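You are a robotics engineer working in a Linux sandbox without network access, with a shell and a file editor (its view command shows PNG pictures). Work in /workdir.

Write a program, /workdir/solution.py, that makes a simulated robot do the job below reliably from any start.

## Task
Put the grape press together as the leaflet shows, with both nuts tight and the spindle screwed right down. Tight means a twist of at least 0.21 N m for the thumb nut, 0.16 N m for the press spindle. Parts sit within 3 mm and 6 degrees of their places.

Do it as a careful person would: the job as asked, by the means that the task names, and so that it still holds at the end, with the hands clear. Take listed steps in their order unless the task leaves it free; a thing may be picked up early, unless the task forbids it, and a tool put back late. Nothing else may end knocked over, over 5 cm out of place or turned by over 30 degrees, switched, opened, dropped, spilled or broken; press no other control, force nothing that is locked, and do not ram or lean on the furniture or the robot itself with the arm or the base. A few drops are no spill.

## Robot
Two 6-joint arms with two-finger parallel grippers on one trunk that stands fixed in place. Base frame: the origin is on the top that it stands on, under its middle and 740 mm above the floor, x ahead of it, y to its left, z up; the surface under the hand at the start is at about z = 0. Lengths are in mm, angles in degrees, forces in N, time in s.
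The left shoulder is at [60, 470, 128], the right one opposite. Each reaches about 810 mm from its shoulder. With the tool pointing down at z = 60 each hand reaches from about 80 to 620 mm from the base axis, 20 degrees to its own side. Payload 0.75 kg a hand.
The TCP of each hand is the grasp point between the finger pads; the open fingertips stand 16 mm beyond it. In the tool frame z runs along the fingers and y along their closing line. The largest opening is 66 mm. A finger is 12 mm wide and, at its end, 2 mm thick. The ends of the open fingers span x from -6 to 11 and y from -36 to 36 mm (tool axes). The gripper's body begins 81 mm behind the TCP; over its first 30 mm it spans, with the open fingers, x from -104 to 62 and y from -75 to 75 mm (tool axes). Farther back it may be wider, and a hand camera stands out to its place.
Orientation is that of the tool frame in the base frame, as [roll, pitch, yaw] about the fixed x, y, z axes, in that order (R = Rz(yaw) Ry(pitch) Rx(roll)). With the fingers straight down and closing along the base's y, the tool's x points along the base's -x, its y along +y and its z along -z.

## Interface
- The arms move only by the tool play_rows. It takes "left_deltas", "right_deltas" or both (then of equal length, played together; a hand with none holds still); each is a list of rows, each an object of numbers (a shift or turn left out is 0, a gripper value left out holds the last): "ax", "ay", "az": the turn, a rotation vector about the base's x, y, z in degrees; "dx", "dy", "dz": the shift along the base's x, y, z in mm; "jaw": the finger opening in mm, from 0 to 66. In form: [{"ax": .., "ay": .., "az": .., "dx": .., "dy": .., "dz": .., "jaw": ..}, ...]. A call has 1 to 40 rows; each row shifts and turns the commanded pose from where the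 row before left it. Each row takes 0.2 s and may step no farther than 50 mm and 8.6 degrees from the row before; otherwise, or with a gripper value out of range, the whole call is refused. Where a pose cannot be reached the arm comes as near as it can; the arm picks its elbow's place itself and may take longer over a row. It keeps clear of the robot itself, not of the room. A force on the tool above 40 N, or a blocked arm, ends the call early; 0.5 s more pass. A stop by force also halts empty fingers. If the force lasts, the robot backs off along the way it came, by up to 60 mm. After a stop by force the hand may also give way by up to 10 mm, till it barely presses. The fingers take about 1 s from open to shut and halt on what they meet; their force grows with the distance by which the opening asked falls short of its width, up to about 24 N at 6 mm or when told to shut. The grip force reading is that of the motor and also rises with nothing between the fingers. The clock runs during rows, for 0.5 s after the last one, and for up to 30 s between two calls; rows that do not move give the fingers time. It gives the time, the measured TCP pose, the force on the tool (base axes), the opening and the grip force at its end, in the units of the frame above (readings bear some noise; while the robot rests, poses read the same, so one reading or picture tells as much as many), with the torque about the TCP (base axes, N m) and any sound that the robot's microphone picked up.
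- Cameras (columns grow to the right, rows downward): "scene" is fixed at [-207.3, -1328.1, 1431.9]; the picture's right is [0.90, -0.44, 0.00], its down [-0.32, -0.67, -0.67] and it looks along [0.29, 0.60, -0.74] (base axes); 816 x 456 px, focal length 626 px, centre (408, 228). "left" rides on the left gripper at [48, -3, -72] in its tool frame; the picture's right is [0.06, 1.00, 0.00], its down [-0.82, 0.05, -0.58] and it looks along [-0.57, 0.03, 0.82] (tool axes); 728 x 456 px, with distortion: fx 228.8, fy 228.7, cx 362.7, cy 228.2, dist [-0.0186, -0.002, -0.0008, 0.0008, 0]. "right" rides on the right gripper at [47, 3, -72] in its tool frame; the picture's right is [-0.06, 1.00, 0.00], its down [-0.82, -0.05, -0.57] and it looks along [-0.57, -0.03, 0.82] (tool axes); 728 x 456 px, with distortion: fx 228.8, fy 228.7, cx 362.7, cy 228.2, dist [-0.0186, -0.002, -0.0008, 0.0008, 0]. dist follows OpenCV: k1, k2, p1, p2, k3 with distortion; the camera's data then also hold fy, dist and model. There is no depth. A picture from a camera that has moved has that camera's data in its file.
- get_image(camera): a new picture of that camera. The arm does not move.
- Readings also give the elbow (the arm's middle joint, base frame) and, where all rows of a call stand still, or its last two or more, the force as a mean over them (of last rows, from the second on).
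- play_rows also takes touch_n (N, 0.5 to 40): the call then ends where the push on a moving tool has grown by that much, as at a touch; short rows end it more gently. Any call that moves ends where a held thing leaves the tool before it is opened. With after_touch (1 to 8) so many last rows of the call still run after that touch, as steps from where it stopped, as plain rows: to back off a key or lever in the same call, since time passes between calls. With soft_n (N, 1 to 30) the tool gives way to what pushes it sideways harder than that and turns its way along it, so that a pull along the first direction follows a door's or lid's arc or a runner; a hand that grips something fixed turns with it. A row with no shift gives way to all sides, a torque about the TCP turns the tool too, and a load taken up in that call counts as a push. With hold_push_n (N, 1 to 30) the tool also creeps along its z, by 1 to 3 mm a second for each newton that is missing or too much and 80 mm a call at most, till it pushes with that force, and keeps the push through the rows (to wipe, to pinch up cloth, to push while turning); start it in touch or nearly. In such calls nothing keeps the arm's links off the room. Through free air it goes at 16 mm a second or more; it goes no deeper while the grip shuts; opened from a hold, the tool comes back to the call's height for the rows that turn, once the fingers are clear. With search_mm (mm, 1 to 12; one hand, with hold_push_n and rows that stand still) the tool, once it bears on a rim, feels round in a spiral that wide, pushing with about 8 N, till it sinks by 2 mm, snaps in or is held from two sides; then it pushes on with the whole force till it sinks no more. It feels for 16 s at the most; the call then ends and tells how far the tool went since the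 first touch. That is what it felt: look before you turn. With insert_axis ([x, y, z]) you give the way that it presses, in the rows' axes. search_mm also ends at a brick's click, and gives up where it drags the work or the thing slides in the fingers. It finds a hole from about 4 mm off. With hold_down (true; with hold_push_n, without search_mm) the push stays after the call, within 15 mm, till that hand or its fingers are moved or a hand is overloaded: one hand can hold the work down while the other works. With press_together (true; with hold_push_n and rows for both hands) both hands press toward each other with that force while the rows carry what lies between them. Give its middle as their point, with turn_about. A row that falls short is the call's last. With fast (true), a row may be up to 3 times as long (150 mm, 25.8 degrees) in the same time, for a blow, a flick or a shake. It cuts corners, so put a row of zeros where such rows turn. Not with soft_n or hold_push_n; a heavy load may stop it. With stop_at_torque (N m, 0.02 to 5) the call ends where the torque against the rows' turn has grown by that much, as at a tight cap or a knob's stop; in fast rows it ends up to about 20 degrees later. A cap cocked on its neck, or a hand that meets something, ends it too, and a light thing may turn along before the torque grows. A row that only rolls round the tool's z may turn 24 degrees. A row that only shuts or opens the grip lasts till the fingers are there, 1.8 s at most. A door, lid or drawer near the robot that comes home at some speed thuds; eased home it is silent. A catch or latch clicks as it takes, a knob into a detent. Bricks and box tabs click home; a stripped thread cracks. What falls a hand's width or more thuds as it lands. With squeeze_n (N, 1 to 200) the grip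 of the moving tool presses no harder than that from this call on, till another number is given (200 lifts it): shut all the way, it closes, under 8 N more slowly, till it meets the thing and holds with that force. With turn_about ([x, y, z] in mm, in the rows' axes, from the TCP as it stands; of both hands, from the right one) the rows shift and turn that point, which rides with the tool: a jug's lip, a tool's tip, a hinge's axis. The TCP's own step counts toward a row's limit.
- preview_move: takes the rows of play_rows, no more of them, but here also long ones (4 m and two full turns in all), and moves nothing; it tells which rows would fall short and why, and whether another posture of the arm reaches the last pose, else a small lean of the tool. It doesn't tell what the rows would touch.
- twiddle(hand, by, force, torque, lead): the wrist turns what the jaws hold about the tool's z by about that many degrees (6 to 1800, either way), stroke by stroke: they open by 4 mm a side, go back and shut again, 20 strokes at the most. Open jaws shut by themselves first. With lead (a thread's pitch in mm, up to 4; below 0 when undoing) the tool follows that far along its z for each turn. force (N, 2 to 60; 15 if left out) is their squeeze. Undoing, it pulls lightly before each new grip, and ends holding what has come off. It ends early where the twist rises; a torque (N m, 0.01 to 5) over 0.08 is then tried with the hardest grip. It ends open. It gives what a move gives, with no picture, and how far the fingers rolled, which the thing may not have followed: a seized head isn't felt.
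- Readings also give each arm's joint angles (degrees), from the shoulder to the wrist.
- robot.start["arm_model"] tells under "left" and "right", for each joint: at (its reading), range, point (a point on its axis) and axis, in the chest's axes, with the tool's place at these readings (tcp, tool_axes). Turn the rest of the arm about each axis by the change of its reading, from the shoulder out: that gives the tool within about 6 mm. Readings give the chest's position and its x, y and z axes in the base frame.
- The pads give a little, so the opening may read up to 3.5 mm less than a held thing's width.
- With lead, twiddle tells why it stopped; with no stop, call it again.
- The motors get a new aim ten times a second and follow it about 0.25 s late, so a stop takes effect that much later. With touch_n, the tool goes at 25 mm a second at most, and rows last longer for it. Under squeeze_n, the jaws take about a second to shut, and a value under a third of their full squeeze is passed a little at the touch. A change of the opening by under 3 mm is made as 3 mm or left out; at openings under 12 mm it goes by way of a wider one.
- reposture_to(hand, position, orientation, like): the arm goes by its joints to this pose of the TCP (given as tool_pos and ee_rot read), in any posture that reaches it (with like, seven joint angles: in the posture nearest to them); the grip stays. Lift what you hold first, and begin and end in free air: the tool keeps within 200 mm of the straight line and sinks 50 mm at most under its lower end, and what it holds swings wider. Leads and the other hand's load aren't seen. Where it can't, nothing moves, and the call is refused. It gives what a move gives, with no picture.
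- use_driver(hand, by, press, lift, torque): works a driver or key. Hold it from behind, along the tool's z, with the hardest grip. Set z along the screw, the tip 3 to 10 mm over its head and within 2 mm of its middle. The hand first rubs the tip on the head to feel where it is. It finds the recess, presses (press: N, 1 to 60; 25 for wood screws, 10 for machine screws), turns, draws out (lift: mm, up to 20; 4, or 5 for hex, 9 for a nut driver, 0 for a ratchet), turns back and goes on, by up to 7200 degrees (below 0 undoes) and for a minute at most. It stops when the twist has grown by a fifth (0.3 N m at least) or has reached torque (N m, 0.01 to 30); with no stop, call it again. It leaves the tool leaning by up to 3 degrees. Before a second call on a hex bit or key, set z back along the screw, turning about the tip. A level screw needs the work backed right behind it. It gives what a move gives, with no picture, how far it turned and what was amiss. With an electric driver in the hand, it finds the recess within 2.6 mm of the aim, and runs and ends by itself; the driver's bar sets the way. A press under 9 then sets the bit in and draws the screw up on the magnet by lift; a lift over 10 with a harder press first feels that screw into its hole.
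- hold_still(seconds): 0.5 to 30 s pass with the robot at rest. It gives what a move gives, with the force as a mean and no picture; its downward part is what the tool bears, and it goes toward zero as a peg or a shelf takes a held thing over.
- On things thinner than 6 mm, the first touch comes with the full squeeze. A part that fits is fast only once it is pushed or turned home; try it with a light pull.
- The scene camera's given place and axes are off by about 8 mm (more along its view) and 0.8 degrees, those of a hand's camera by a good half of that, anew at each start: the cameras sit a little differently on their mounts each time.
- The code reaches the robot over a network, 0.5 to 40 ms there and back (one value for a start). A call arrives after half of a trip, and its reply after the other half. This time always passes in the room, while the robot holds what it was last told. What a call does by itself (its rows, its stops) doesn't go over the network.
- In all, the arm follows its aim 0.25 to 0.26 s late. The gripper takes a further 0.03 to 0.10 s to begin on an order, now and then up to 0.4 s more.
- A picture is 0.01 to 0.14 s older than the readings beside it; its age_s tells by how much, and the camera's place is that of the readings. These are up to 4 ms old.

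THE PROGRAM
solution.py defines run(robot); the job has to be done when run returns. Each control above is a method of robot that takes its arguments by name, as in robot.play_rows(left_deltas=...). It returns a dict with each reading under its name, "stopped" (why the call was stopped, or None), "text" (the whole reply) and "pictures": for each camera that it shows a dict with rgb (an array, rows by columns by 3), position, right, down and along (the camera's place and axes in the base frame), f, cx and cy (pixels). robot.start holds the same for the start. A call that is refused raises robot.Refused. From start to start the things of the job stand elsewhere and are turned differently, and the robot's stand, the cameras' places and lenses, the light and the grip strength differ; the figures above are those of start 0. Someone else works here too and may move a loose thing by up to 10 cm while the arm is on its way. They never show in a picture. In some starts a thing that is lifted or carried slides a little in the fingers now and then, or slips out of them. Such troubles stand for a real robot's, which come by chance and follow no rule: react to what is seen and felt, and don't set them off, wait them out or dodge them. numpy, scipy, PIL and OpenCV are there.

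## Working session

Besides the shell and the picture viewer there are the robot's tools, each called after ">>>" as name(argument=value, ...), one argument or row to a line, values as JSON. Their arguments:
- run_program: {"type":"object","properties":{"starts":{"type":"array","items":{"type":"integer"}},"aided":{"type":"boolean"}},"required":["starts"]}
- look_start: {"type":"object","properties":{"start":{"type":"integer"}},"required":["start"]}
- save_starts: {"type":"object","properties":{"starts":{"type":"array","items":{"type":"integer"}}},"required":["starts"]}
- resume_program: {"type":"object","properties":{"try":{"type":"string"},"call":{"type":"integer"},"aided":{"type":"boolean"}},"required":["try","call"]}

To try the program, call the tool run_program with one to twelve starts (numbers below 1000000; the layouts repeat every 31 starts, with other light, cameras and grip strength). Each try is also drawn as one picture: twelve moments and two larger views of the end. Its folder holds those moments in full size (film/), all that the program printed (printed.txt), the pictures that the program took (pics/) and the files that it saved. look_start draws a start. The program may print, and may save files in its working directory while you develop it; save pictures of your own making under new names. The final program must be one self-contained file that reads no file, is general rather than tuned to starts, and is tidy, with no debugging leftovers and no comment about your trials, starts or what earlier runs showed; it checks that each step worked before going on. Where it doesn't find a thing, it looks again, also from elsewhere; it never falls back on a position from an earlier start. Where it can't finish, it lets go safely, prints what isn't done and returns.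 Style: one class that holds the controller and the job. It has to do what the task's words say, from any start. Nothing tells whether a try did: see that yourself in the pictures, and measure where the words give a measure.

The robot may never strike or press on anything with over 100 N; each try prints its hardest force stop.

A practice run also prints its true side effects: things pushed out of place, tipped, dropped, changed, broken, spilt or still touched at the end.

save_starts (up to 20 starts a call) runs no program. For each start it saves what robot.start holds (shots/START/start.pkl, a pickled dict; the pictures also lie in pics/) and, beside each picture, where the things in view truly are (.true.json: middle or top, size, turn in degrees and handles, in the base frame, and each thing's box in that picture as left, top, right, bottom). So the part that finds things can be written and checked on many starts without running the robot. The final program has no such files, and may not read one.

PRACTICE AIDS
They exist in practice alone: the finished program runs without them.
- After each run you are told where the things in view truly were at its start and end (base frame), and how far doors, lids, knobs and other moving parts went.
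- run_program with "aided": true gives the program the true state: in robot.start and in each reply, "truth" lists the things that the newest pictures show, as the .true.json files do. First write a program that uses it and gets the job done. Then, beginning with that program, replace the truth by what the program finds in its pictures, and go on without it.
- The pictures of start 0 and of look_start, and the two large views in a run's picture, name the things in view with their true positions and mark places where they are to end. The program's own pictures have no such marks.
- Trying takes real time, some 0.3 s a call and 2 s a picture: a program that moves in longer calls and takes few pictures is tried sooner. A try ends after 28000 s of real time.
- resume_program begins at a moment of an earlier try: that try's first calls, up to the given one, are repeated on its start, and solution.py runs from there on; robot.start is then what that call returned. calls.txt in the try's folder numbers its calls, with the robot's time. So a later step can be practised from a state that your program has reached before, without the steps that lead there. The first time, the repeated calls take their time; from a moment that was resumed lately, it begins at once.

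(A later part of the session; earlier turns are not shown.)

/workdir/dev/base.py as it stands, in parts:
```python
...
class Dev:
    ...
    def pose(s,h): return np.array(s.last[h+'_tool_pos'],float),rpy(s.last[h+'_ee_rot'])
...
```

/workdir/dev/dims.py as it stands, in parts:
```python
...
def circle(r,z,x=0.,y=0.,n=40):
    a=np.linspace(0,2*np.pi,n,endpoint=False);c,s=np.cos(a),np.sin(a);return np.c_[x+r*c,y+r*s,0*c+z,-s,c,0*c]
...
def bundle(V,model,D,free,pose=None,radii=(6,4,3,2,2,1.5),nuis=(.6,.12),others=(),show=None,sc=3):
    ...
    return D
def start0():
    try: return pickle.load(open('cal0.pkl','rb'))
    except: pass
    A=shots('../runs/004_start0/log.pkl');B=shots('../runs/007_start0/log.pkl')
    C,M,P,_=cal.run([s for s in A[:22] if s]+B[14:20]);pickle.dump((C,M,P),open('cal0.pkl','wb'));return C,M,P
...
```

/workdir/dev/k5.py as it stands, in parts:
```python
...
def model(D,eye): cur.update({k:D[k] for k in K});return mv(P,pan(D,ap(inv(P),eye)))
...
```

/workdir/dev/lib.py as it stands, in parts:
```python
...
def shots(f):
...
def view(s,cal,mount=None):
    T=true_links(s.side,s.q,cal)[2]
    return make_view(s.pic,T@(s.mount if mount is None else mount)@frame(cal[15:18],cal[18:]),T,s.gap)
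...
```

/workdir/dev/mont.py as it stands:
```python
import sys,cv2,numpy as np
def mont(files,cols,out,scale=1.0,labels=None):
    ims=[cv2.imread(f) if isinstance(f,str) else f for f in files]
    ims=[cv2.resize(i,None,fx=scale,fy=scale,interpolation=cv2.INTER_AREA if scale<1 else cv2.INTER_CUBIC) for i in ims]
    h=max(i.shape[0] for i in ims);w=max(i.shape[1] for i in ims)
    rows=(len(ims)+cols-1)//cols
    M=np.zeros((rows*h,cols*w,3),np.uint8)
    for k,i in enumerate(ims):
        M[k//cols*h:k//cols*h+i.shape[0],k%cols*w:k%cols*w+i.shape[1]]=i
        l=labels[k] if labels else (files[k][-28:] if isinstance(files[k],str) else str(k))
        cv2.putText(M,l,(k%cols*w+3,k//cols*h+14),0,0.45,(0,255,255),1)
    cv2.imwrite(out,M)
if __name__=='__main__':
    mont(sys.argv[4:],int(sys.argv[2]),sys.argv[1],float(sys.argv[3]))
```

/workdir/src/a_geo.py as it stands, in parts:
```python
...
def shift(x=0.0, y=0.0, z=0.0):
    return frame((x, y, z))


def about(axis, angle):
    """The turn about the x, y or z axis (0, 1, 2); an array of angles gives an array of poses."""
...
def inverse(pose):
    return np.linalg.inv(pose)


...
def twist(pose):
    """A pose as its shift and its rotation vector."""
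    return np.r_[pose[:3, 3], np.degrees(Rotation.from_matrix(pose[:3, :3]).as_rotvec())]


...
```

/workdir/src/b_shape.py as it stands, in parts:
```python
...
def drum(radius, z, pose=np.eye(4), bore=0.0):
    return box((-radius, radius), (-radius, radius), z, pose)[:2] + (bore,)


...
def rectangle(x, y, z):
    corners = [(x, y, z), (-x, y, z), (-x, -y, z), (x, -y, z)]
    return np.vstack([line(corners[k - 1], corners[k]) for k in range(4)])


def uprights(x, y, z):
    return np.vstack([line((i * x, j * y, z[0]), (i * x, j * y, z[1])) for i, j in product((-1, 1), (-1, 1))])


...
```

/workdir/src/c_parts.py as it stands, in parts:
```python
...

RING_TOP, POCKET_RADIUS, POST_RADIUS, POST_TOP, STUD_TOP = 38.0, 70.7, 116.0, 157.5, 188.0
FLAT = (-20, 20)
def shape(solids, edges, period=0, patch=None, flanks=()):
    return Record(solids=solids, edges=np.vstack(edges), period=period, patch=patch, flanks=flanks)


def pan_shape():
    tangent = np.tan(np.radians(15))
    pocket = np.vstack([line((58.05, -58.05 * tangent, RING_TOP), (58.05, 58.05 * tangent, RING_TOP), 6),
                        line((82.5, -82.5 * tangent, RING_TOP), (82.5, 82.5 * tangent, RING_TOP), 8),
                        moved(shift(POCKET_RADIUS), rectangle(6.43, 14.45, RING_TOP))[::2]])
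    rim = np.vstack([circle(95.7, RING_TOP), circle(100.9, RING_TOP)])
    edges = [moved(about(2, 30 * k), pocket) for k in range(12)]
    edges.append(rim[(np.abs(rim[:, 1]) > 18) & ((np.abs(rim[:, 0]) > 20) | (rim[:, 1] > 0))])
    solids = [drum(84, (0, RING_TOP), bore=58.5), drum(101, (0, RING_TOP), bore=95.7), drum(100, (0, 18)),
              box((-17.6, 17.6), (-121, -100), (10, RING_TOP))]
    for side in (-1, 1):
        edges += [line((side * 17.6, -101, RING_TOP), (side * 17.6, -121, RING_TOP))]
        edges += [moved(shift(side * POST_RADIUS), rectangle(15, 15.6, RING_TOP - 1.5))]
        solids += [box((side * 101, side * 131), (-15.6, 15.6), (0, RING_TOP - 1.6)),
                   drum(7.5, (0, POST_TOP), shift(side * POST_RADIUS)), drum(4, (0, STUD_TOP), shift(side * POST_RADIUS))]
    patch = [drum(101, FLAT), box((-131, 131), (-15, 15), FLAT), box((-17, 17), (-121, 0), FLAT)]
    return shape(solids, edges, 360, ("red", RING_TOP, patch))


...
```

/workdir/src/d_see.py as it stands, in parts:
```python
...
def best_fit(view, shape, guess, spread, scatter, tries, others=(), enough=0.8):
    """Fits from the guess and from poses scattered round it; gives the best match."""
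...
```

View /workdir/tmp/b.png

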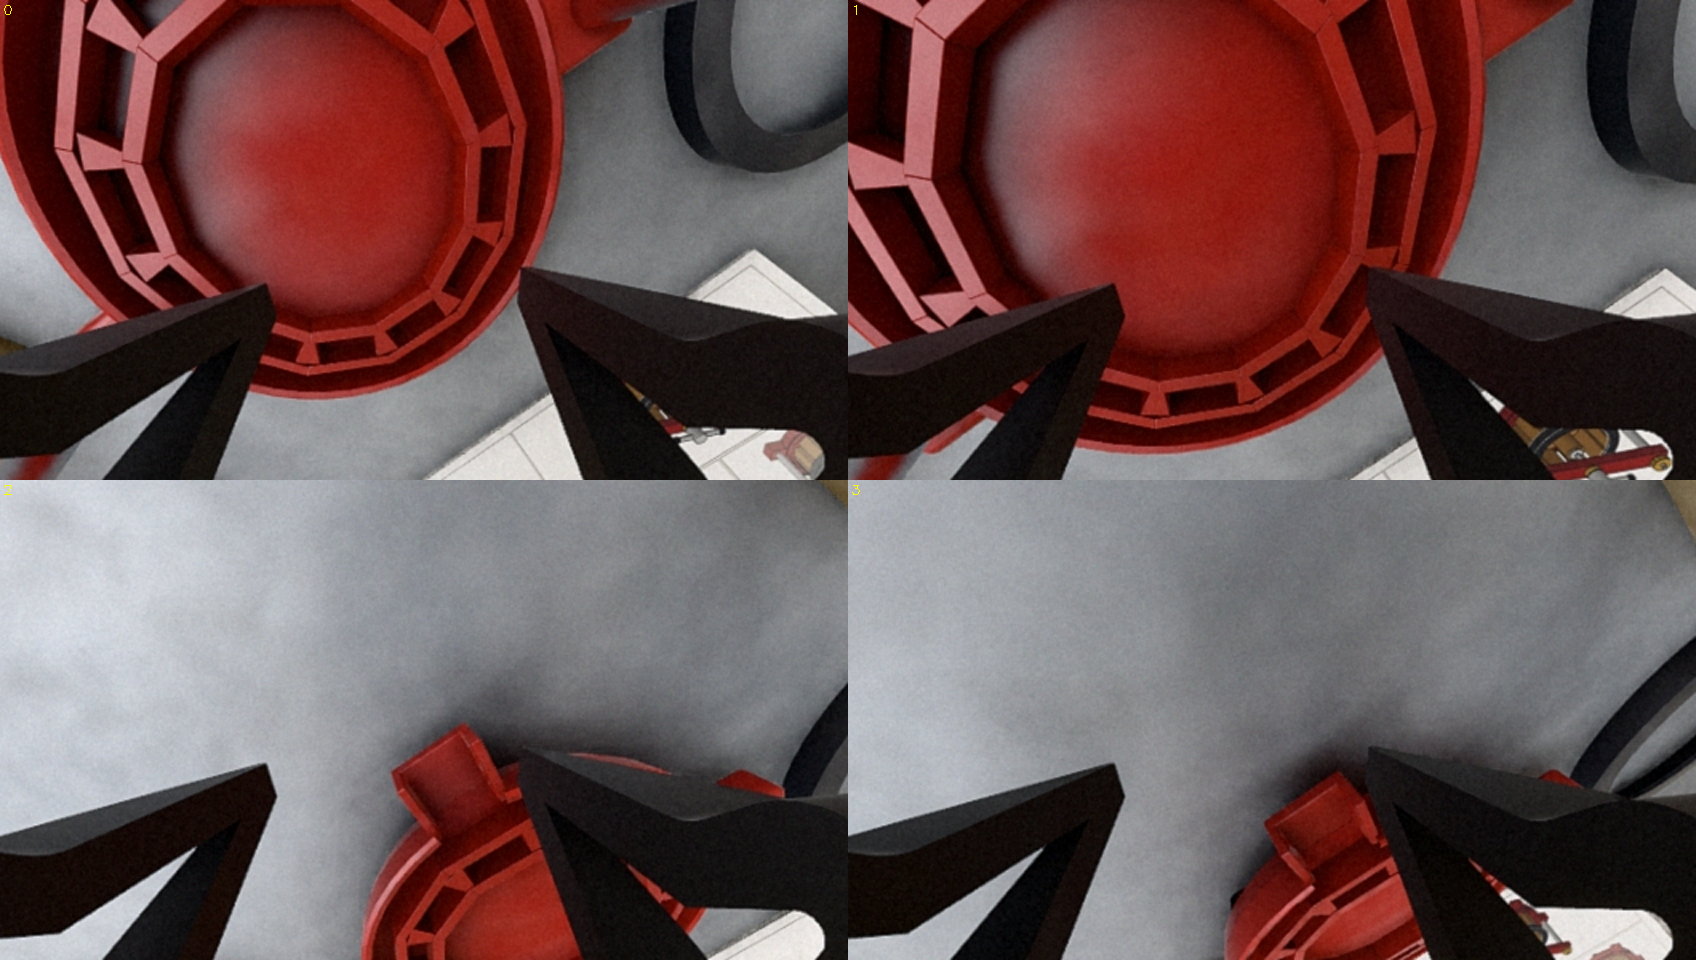

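```bash
cd /workdir/src; python - <<'E'
s=open('c_parts.py').read()
s=s.replace("38.0, 70.7, 116.0, 157.5, 188.0","38.0, 70.45, 115.0, 156.0, 188.0")
s=s.replace("58.05","57.8").replace("82.5","82.15").replace("rectangle(6.43, 14.45","rectangle(6.4, 14.3").replace("95.7","95.3").replace("100.9","100.4").replace("17.6","17.4").replace("rectangle(15, 15.6, RING_TOP - 1.5)","rectangle(16, 15.7, RING_TOP - 1.8)").replace("(0, RING_TOP - 1.6)","(0, RING_TOP - 1.9)").replace("drum(84, (0, RING_TOP), bore=58.5), drum(101,","drum(83.6, (0, RING_TOP), bore=58.3), drum(100.5,")
open('c_parts.py','w').write(s)
E
cd ../dev; rm cal0.pkl; (python cal.py > ../tmp/cal.txt &) ; cat > t.py <<'E'
from dims import *
C,M,P=start0()
A=shots('../runs/004_start0/log.pkl');B=shots('../runs/007_start0/log.pkl')
def VV(*S): return [view(s,C[s.side],M[s.side]) for s in S]
def drain(g):
    F=[drum(g.r,(0,g.h)),drum(g.kr,(g.h,g.top))]
    E=[circle(g.r,g.h),circle(g.r,0),circle(g.kr,g.top,n=16),circle(g.kr,g.h,n=16)]
    return shape(F,E,flanks=F)
bundle(VV(*A[27:31],B[28],B[33]),drain,dict(x=478,y=-384,yaw=0,r=56.5,h=10,kr=7,top=34),['x','y','r','h','kr','top'],radii=(10,8,6,4,3,2,2),nuis=(1.,.2),show='../tmp/a.png')
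def plate(g):
    F=[drum(g.r,(0,g.h)),drum(g.kr,(g.h,g.top))]
    E=[circle(g.r,g.h),circle(g.r,0),circle(g.kr,g.top,n=16),circle(g.kr,g.h,n=16),circle(g.cr,g.ct,n=16)]
    return shape(F,E,flanks=F)
bundle(VV(*A[31:36],B[29],B[30]),plate,dict(x=428,y=-632,yaw=0,r=62.5,h=12,kr=15,top=83,cr=11,ct=85),['x','y','r','h','kr','top','cr','ct'],radii=(10,8,6,4,3,2,2),nuis=(1.,.2),show='../tmp/b.png')
def hoop(g):
    F=[drum(g.r,(0,g.h),bore=g.ri)]
    E=[circle(g.r,g.h),circle(g.r,0),circle(g.ri,g.h),circle(g.ri,g.lo)]
    return shape(F,E,flanks=F)
bundle(VV(*A[45:50],B[20],B[21],B[22]),hoop,dict(x=458,y=128,yaw=0,r=84,h=18,ri=64,lo=10),['x','y','r','h','ri','lo'],radii=(10,8,6,4,3,2,2),nuis=(1.,.2),show='../tmp/c.png')
mont(['../tmp/a.png','../tmp/b.png','../tmp/c.png'],1,'../tmp/d.png')
E
python t.py
```

```text
fingers 0.96 fingers 0.67 pan [ 383.2  -120.71  -95.25] chi [  1.   7.   2.   1.   1.   2.   2.   1.   1.   2.   0.   1.   3.   2.   2.   2.   1.   0.   1.   3.   9.   8.   4.   4. 219.   2.   2.   0.   1.   1.]
   left [-1.08  0.11 -0.5   2.28 -2.27  1.73] [ 0.54  0.1   0.14  0.   -0.15 -0.29] [-0.11 -0.36  0.35  1.61 -0.32  0.56 -0.27  0.63  0.31]
   right [-0.72 -0.37  0.32  0.13 -0.6   0.81] [ 0.94  1.25  0.81 -0.48  0.26 -0.04] [ 0.11  0.36  1.56  7.87  2.04  1.67 -0.3   0.1  -0.1 ]
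   dz, scale [-0.2  -1.12] [1.85 0.29] 154.14886072102166 145.91547850109023
res 0.23 x=477.21(0.5) y=-387.92(0.5) r=56.24(0.1) h=11.47(0.2) kr=7.00(0.0) top=32.07(0.3)
res 0.59 x=425.63(0.5) y=-633.72(0.5) r=62.33(0.2) h=11.08(0.3) kr=14.97(0.1) top=82.18(0.3) cr=12.10(0.1) ct=82.81(0.3)
res 0.71 x=460.58(0.5) y=127.21(0.5) r=82.80(0.2) h=20.44(0.4) ri=63.41(0.2) lo=9.81(0.4)
```

View /workdir/tmp/d.png

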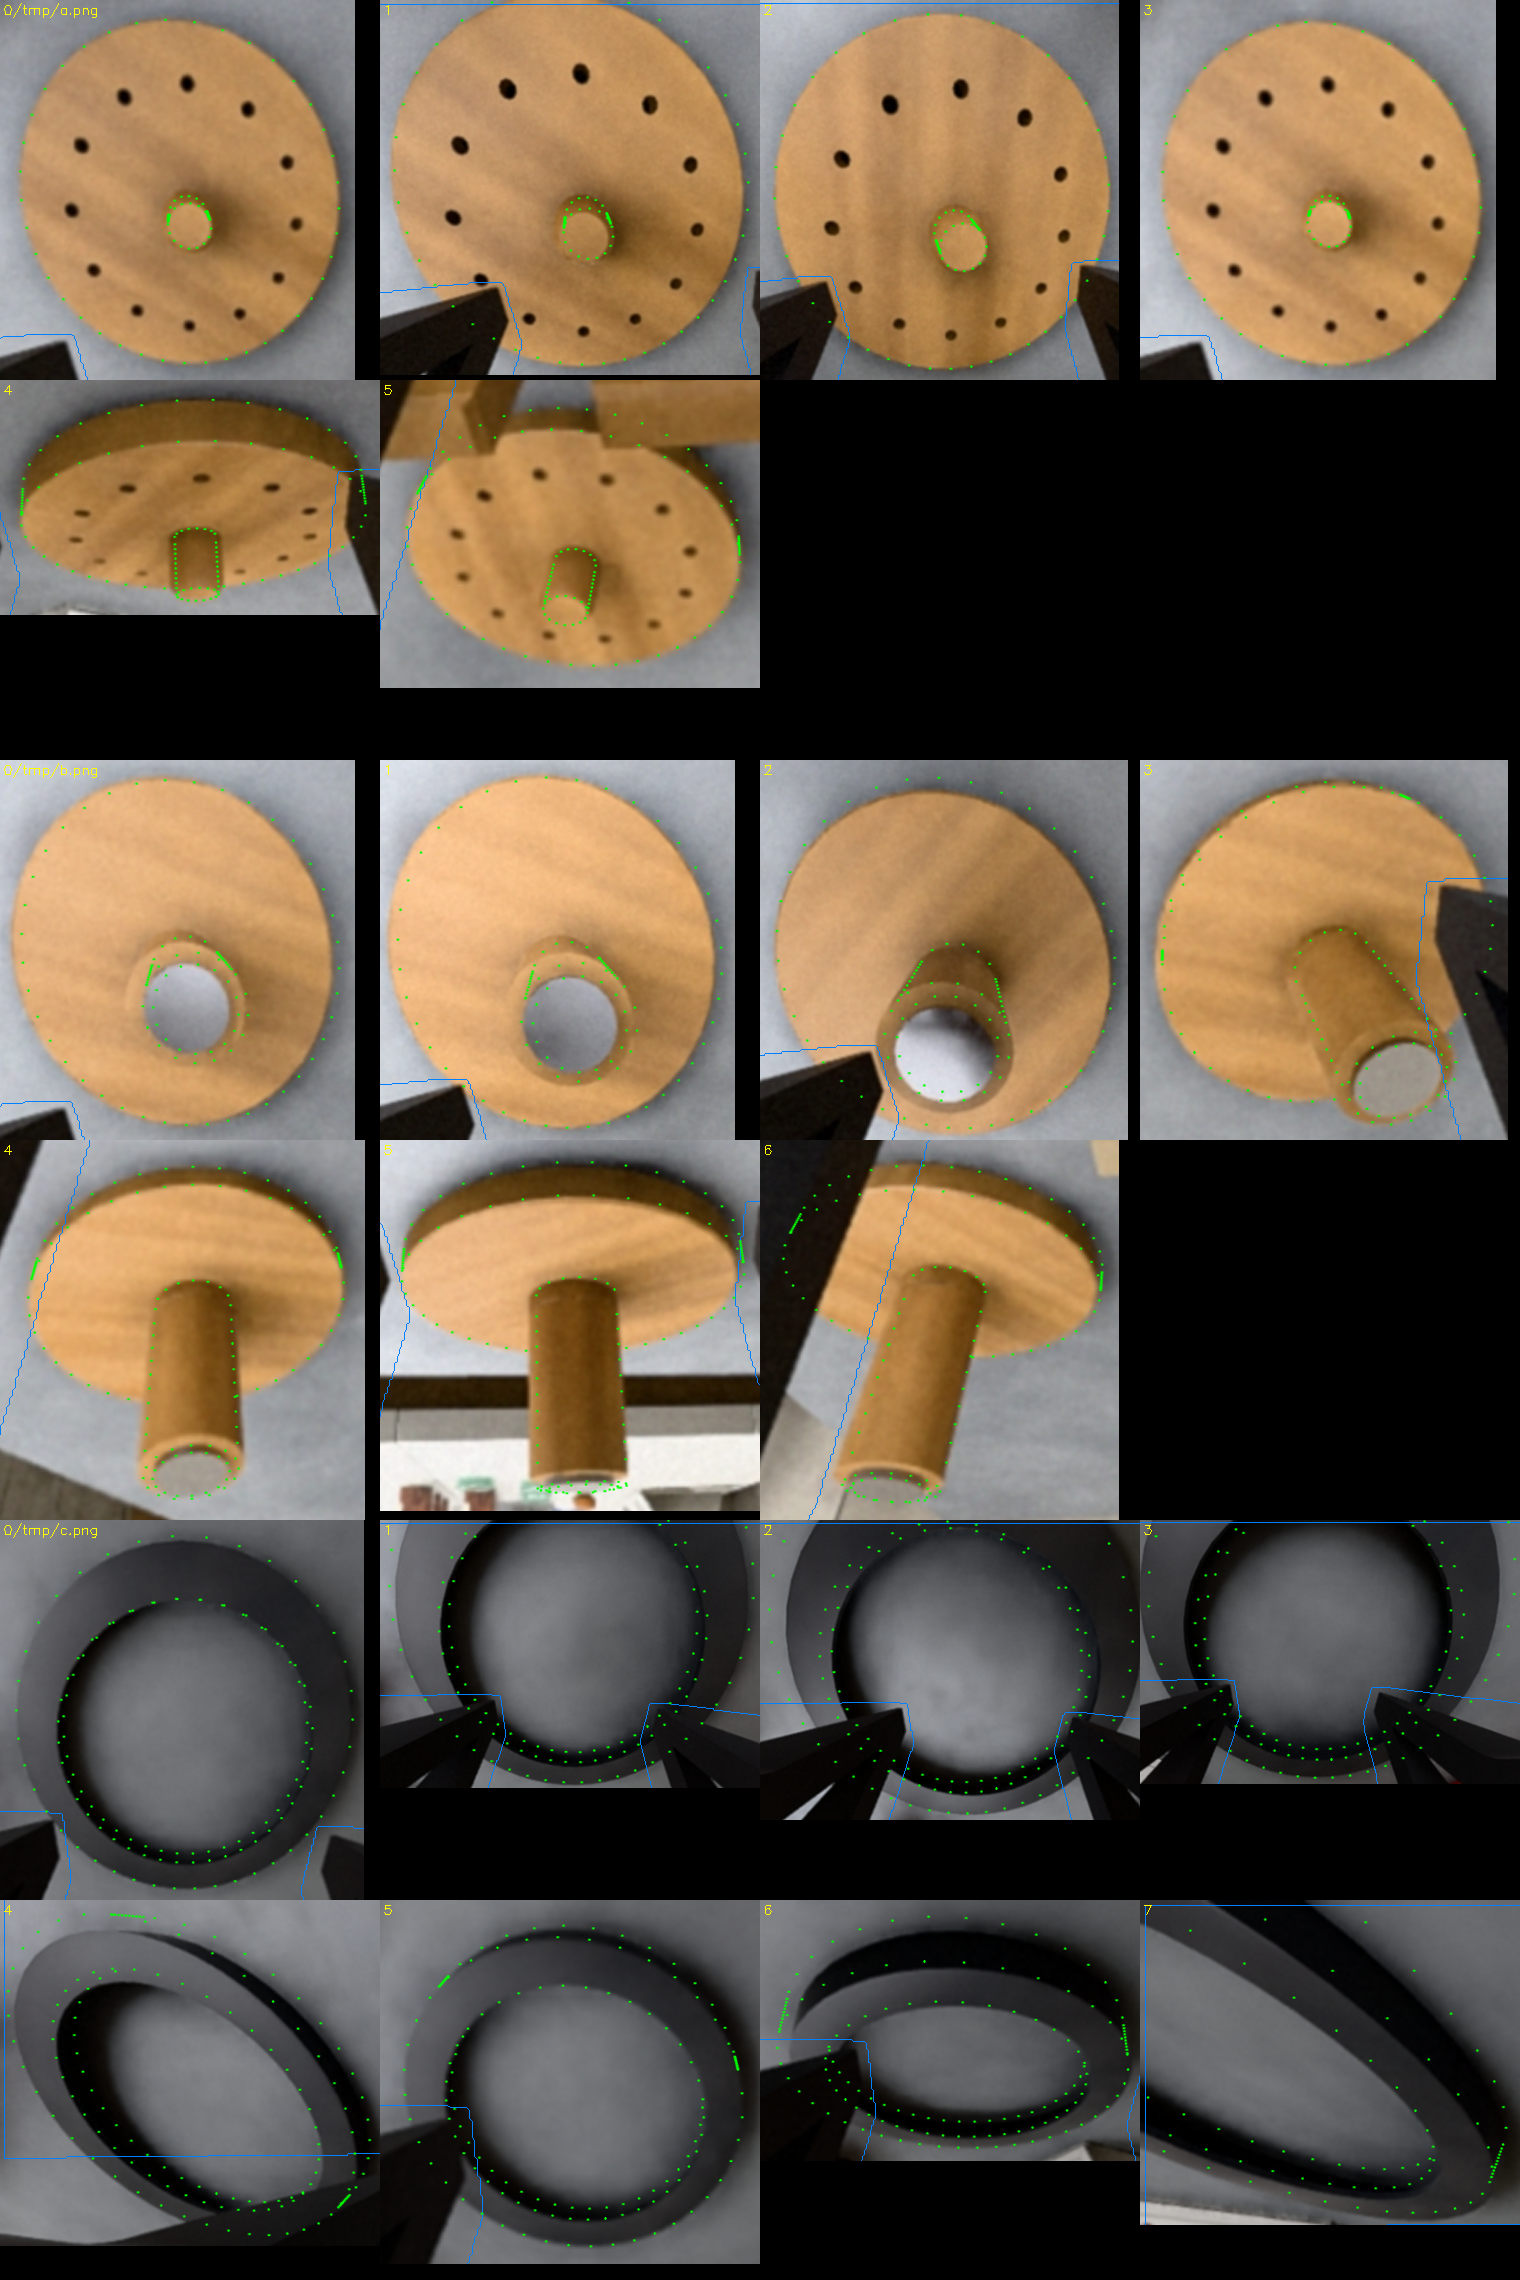

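```bash
cd /workdir/dev; cat ../tmp/cal.txt; cat >> dims.py <<'E'
E
python - <<'E'
s=open('dims.py').read()
s=s.replace("def start0():","""def align(V,model,D,spread=(6,6,6,1.5,1.5,1.5),others=(),tries=30):
    g=Record(**D);P=shift(g.x,g.y)@about(2,g.yaw);out=[];sh=model(g)
    for v in V:
        f=best_fit(v,sh,P,spread,[4,4,4,0,0,1],tries,others,enough=.95);print(round(f.match,2),twist(inverse(P)@f.pose).round(1)[:3],end='; ')
        v.pose=P@inverse(f.pose)@v.pose;v.eye=v.pose[:3,3]
        if f.match>.3: out.append(v)
    print();return out
def start0():""")
open('dims.py','w').write(s)
E
cat > t.py <<'E'
from dims import *
C,M,P=start0()
A=shots('../runs/004_start0/log.pkl');B=shots('../runs/007_start0/log.pkl')
def VV(*S): return [view(s,C[s.side],M[s.side]) for s in S]
def go(S,m,D,free,out):
    V=VV(*S)
    for k in range(2):
        V=align(V,m,D);D=bundle(V,m,D,free,radii=(5,4,3,2,2,1.5),nuis=(2.,.4),show=out)
def drain(g):
    F=[drum(g.r,(0,g.h)),drum(g.kr,(g.h,g.top))]
    E=[circle(g.r,g.h),circle(g.r,0),circle(g.kr-g.c,g.top,n=16),circle(g.kr,g.h,n=16)]
    return shape(F,E,flanks=F)
go([*A[27:31],B[28],B[33]],drain,dict(x=478,y=-384,yaw=0,r=56.5,h=12,kr=8,c=0.01,top=34),['h','kr','top','c'],'../tmp/a.png')
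def plate(g):
    F=[drum(g.r,(0,g.h)),drum(g.kr,(g.h,g.top))]
    E=[circle(g.r,g.h),circle(g.r,0),circle(g.kr,g.top,n=16),circle(g.kr,g.h,n=16),circle(g.cr,g.ct,n=16)]
    return shape(F,E,flanks=F)
go([*A[31:36],B[29],B[30]],plate,dict(x=428,y=-632,yaw=0,r=62.5,h=12,kr=16,top=82,cr=12,ct=85),['h','kr','top','cr','ct'],'../tmp/b.png')
def hoop(g):
    F=[drum(g.r,(0,g.h),bore=g.ri)]
    E=[circle(g.r,g.h),circle(g.ri,g.h)]
    return shape(F,E)
go([*A[45:50],B[20],B[21],B[22]],hoop,dict(x=458,y=128,yaw=0,r=84,h=18,ri=64),['ri'],'../tmp/c.png')
mont(['../tmp/a.png','../tmp/b.png','../tmp/c.png'],1,'../tmp/d.png',.8)
E
python t.py
```

```text
0.76 [-0.6 -4.4 -1.7]; 0.7 [-1.  -4.7 -1.4]; 0.72 [-1.3 -4.7 -1.4]; 0.8 [-0.9 -4.9 -1.8]; 0.65 [-0.6 -2.2 -2.2]; 0.65 [-0.8 -5.2 -2.3]; 
res 0.21 h=11.72(0.2) kr=8.19(0.1) top=32.61(0.3) c=0.52(0.1)
0.78 [-0.1 -0.4  0.4]; 0.73 [-0.   0.1  0.2]; 0.69 [0.1 0.  0.5]; 0.81 [ 0.1 -0.   0.4]; 0.77 [-0.2 -0.2  0.4]; 0.67 [-0.4  0.   0.7]; 
res 0.21 h=11.70(0.2) kr=8.30(0.1) top=32.50(0.3) c=0.75(0.1)
0.7 [-4.1 -3.8 -2.1]; 0.66 [-4.  -3.7 -1.9]; 0.69 [-2.7 -1.9  2.2]; 0.6 [-4.2 -3.  -1. ]; 0.71 [-4.  -4.  -2.8]; 0.63 [-4.5  2.6 -0.3]; 0.61 [-2.2 -4.5 -4.1]; 
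res 0.27 h=11.48(0.3) kr=16.32(0.1) top=81.67(0.3) cr=11.73(0.1) ct=84.61(0.3)
0.82 [ 0.  -0.3  0.4]; 0.78 [-0.1 -0.3  0.4]; 0.75 [-0.2 -0.6 -0.6]; 0.76 [ 0.  -0.1  0.7]; 0.84 [ 0.2 -0.1  0.4]; 0.63 [ 0.7 -8.3 -0.6]; 0.69 [-0.5 -0.   0.6]; 
res 0.22 h=11.27(0.3) kr=16.67(0.0) top=81.04(0.3) cr=11.87(0.1) ct=84.18(0.3)
0.59 [ 4.9 -3.4 -0.9]; 0.57 [ 5.3 -3.3  2.3]; 0.55 [ 6.  -2.9  0.4]; 0.55 [ 5.4 -5.1  0.6]; 0.59 [ 9.1 -5.9 -2.4]; 0.7 [ 6.7 -3.1 -0.7]; 0.73 [ 8.7 -4.9  0.2]; 0.62 [10.6 -3.1  0.7]; 
res 0.23 ri=65.06(0.1)
0.89 [0.6 0.3 0.4]; 0.86 [ 0.5 -0.2 -2.4]; 0.8 [ 0.7 -0.6 -0.7]; 0.75 [-0.3  1.  -0.9]; 0.9 [0.4 1.8 2.3]; 0.88 [ 0.7 -0.6 -0.9]; 0.87 [ 0.1 -0.2 -0. ]; 0.82 [-0.3 -0.   0.6]; 
res 0.16 ri=65.23(0.1)
```

```bash
cd /workdir/dev; cat ../tmp/cal.txt; cat > t2.py <<'E'
from lib import *
A=shots('../runs/004_start0/log.pkl');B=shots('../runs/007_start0/log.pkl')
mont([s.pic['rgb'][:260,150:580,::-1] for s in A[35:41]+A[49:57]+B[23:28]],4,'../tmp/b.png',scale=1.,labels=[f'A{i}' for i in [*range(35,41),*range(49,57)]]+[f'B{i}' for i in range(23,28)])
E
python t2.py
```

```text
(no output)
```

View /workdir/tmp/b.png

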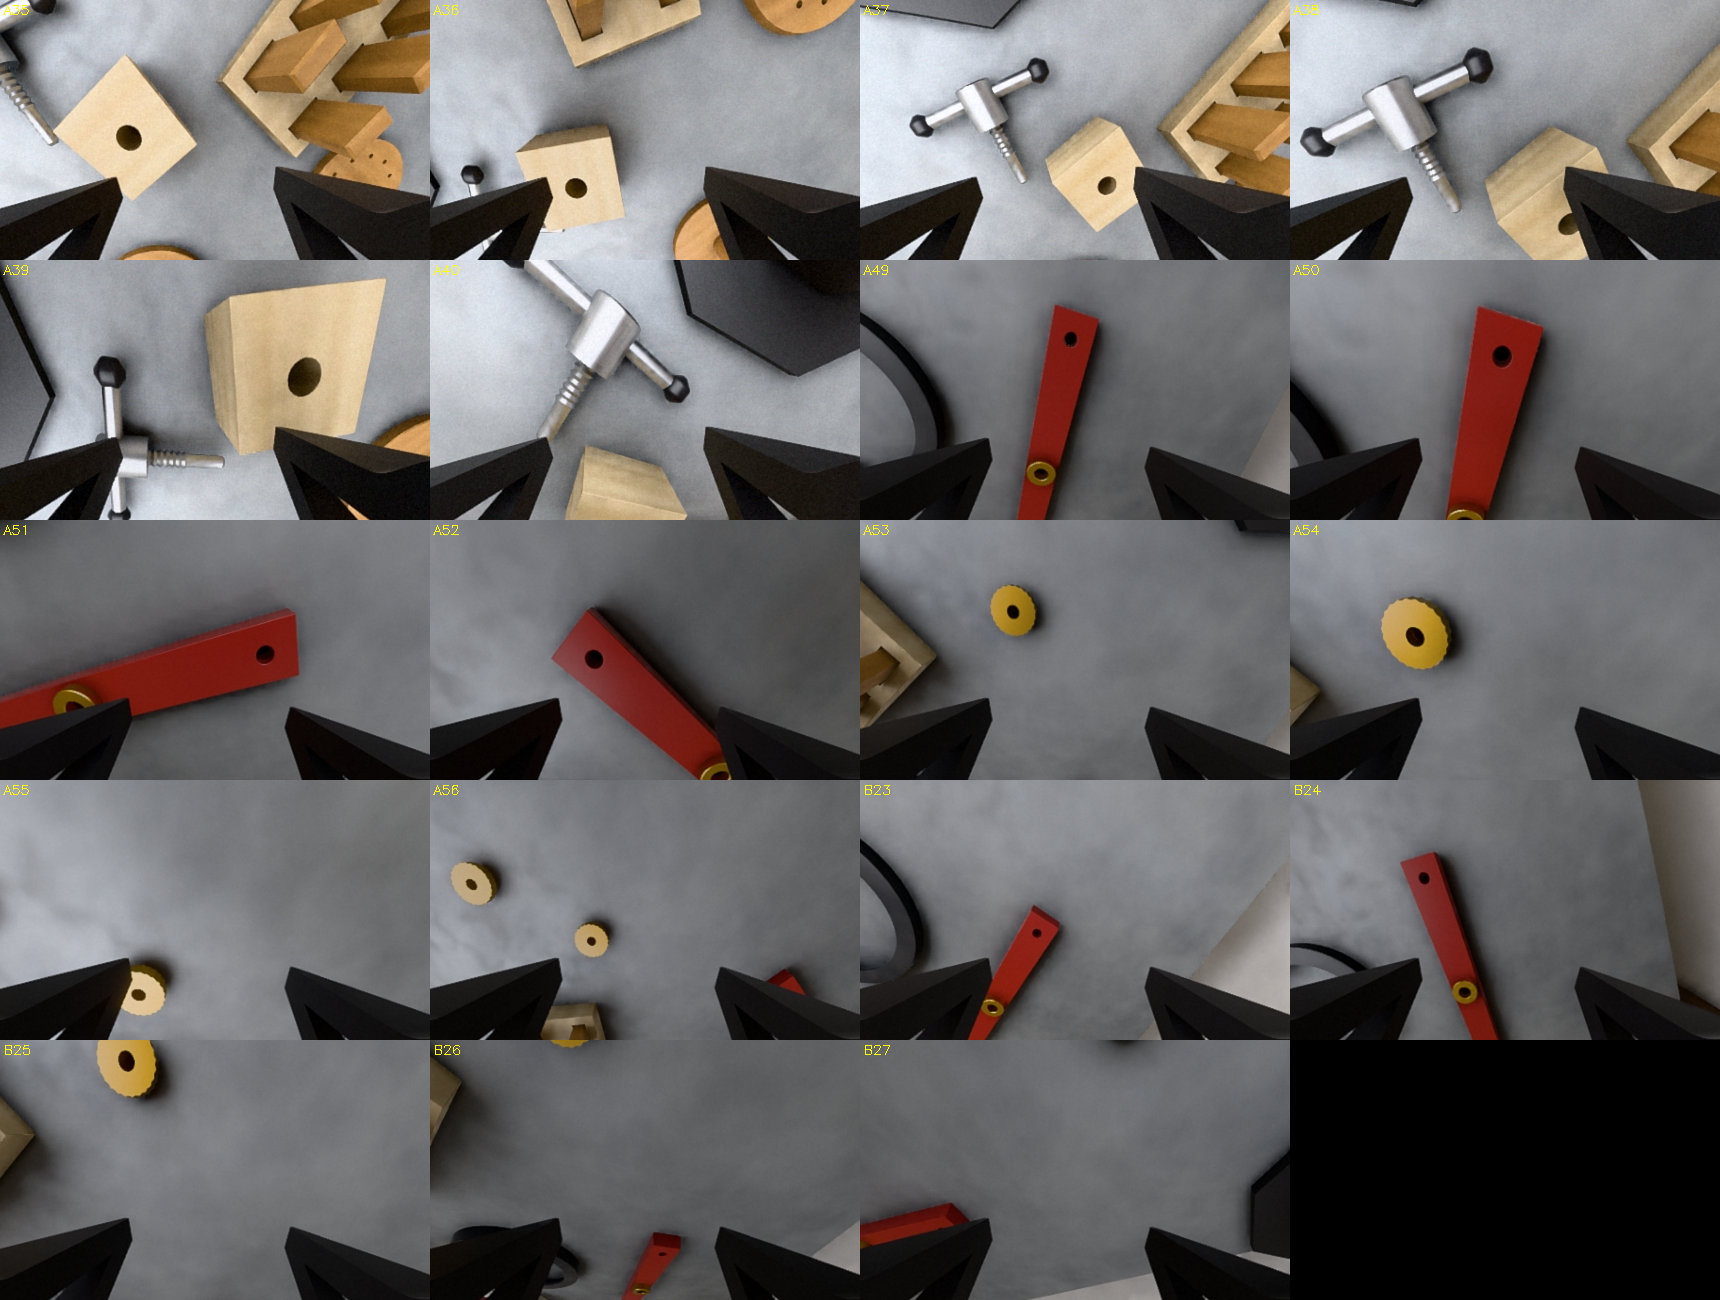

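```bash
cd /workdir/dev; cat ../tmp/cal.txt; cat >> lib.py <<'E'
def ground(v,u,z):
    p=cv2.undistortPoints(np.array([[u]],float),np.array([[v.focal[0],0,v.centre[0]],[0,v.focal[1],v.centre[1]],[0,0,1]]),np.array(v.lens,float))[0,0]
    d=v.pose[:3,:3]@[*p,1];return v.eye+d*(z-v.eye[2])/d[2]
E
cat > t.py <<'E'
from dims import *
C,M,P=start0()
A=shots('../runs/004_start0/log.pkl');B=shots('../runs/007_start0/log.pkl')
def VV(*S): return [view(s,C[s.side],M[s.side]) for s in S]
def G(s,x,y,z): return ground(VV(s)[0],(x%430+150,y%260),z)
print('beam',G(A[49],1070,339,22),G(A[49],1041,473,28),G(B[24],1424,878,22),G(B[24],1464,992,28))
print('nut',G(A[53],1013,611,14),G(A[54],1415,636,14),G(A[54],1382,630,14),G(A[54],1448,640,14),G(A[56],591,941,14),G(A[56],471,884,14),G(A[55],139,995,14),G(B[25],126,1060,14))
print('spindle',[G(A[37],*u,z) for u,z in(((921,126),13),((1038,70),13),((972,82),13),((992,124),13),((1023,182),4))])
print('spindle',[G(A[38],*u,z) for u,z in(((1318,141),13),((1478,65),13),((1386,85),13),((1418,143),13),((1456,212),4))])
print('block',[G(A[35],*u,50) for u in((126,55),(196,145),(131,200),(55,132),(128,137))])
print('block',[G(A[39],*u,50) for u in((232,296),(385,279),(356,432),(240,455),(304,377))])
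E
python t.py
```

```text
beam [415.29 328.07  22.  ] [526.42 299.09  28.  ] [417.43 329.14  22.  ] [528.1  298.42  28.  ]
nut [209.91 281.87  14.  ] [210.97 281.75  14.  ] [208.07 266.86  14.  ] [213.01 297.1   14.  ] [210.91 281.85  14.  ] [107.82 278.65  14.  ] [212.26 281.19  14.  ] [210.33 281.    14.  ]
spindle [array([ 167.67, -595.77,   13.  ]), array([ 196.09, -503.77,   13.  ]), array([ 172.46, -545.21,   13.  ]), array([ 199.89, -555.56,   13.  ]), array([ 252.15, -573.93,    4.  ])]
spindle [array([ 167.5 , -593.95,   13.  ]), array([ 195.63, -503.23,   13.  ]), array([ 173.24, -545.53,   13.  ]), array([ 202.35, -555.24,   13.  ]), array([ 253.57, -574.68,    4.  ])]
block [array([ 251.71, -486.01,   50.  ]), array([ 313.57, -487.66,   50.  ]), array([ 311.89, -549.66,   50.  ]), array([ 251.42, -548.  ,   50.  ]), array([ 281.19, -517.75,   50.  ])]
block [array([ 255.53, -484.41,   50.  ]), array([ 317.02, -485.53,   50.  ]), array([ 318.13, -548.43,   50.  ]), array([ 253.79, -547.71,   50.  ]), array([ 285.66, -516.24,   50.  ])]
```

```bash
cd /workdir/dev; cat > t.py <<'E'
from dims import *
C,M,P=start0()
A=shots('../runs/004_start0/log.pkl');B=shots('../runs/007_start0/log.pkl')
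def VV(*S): return [view(s,C[s.side],M[s.side]) for s in S]
def go(S,m,D,free,out,n=2,nuis=(2.,.3),spread=(6,6,1.5,.5,.5,1.5)):
    V=VV(*S)
    for k in range(n):
        V=align(V,m,D,spread);D=bundle(V,m,D,free,radii=(5,4,3,2,2,1.5),nuis=nuis,show=out)
def beam(g):
    F=[drum(g.br,(g.h,28))]
    E=[rectangle(g.l,g.w,g.h),rectangle(g.l,g.w,0),uprights(g.l,g.w,(0,g.h)),circle(g.br,28,n=24),circle(g.bi,28,n=16)]+[circle(g.hr,g.h,s*115,n=16) for s in(1,-1)]
    return shape(F+[box((-g.l,g.l),(-g.w,g.w),(0,g.h))],E,flanks=F)
go([*A[49:53],B[20],B[23],B[24],A[45]],beam,dict(x=527,y=299,yaw=-15,l=131,w=13,h=22,br=13,bi=6,hr=4.7),['l','w','h','br','bi','hr'],'../tmp/a.png')
def nut(g):
    F=[drum(g.r,(0,g.h))]
    return shape(F,[circle(g.r,g.h),circle(g.r,0),circle(g.ri,g.h,n=16)],flanks=F)
D=dict(x=211,y=281.5,yaw=0,r=15,h=14,ri=4)
bundle(VV(*A[53:57],B[25]),nut,D,['x','y','r','h','ri'],radii=(5,4,3,2,2,1.5),nuis=(.5,.1),show='../tmp/b.png')
def block(g):
    return shape([box((-g.a,g.a),(-g.a,g.a),(0,g.h))],[rectangle(g.a,g.a,g.h),rectangle(g.a,g.a,0),uprights(g.a,g.a,(0,g.h)),circle(g.r,g.h,n=16)])
go(A[35:40],block,dict(x=283,y=-517,yaw=-1,a=31,h=52,r=7),['a','h','r'],'../tmp/c.png')
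mont(['../tmp/a.png','../tmp/b.png','../tmp/c.png'],1,'../tmp/d.png',.8)
E
python t.py; cat ../tmp/cal.txt
```

```text
0.55 [-1.3 -2.6  0.2]; 0.51 [-0.2 -2.9 -3.4]; 0.55 [ 0.8 -4.1  1. ]; 0.58 [0.3 0.6 1.7]; 0.42 [-2.3  0.5  1.8]; 0.48 [-0.7  2.   1. ]; 0.52 [ 0.5 -0.3  0.7]; 0.48 [-5.4 -6.5  6.3]; 
res 0.24 l=131.50(0.1) w=15.04(0.1) h=20.02(0.3) br=14.03(0.1) bi=6.24(0.1) hr=4.42(0.1)
0.81 [0.5 2.3 1. ]; 0.7 [0.1 2.5 4.1]; 0.79 [0.2 1.9 1. ]; 0.86 [0.5 1.6 1. ]; 0.76 [-1.2 -1.9  2.2]; 0.73 [-0.3 -1.9  0.9]; 0.75 [0.4 0.9 0.2]; 0.69 [ 1.3  3.1 -3.1]; 
res 0.2 l=131.50(0.1) w=15.63(0.1) h=19.02(0.2) br=13.99(0.1) bi=6.24(0.1) hr=4.53(0.1)
res 0.26 x=211.11(0.3) y=280.22(0.3) r=15.58(0.1) h=10.69(0.4) ri=4.15(0.1)
0.87 [-1.2 -2.2 -0.8]; 0.75 [-1.8 -2.2 -0.3]; 0.88 [ 2.4  1.5 -0.6]; 0.79 [1.8 2.3 0.8]; 0.75 [ 1.6  0.5 -0. ]; 
res 0.12 a=31.12(0.2) h=51.41(0.6) r=7.54(0.1)
0.92 [ 0.1 -0.2  0.1]; 0.83 [-0.3 -0.7 -0.3]; 0.92 [ 0.4 -0.  -0.1]; 0.82 [0.6 0.1 0.3]; 0.83 [ 0.2 -0.1  0.2]; 
res 0.12 a=31.41(0.2) h=49.88(0.5) r=7.61(0.1)
```

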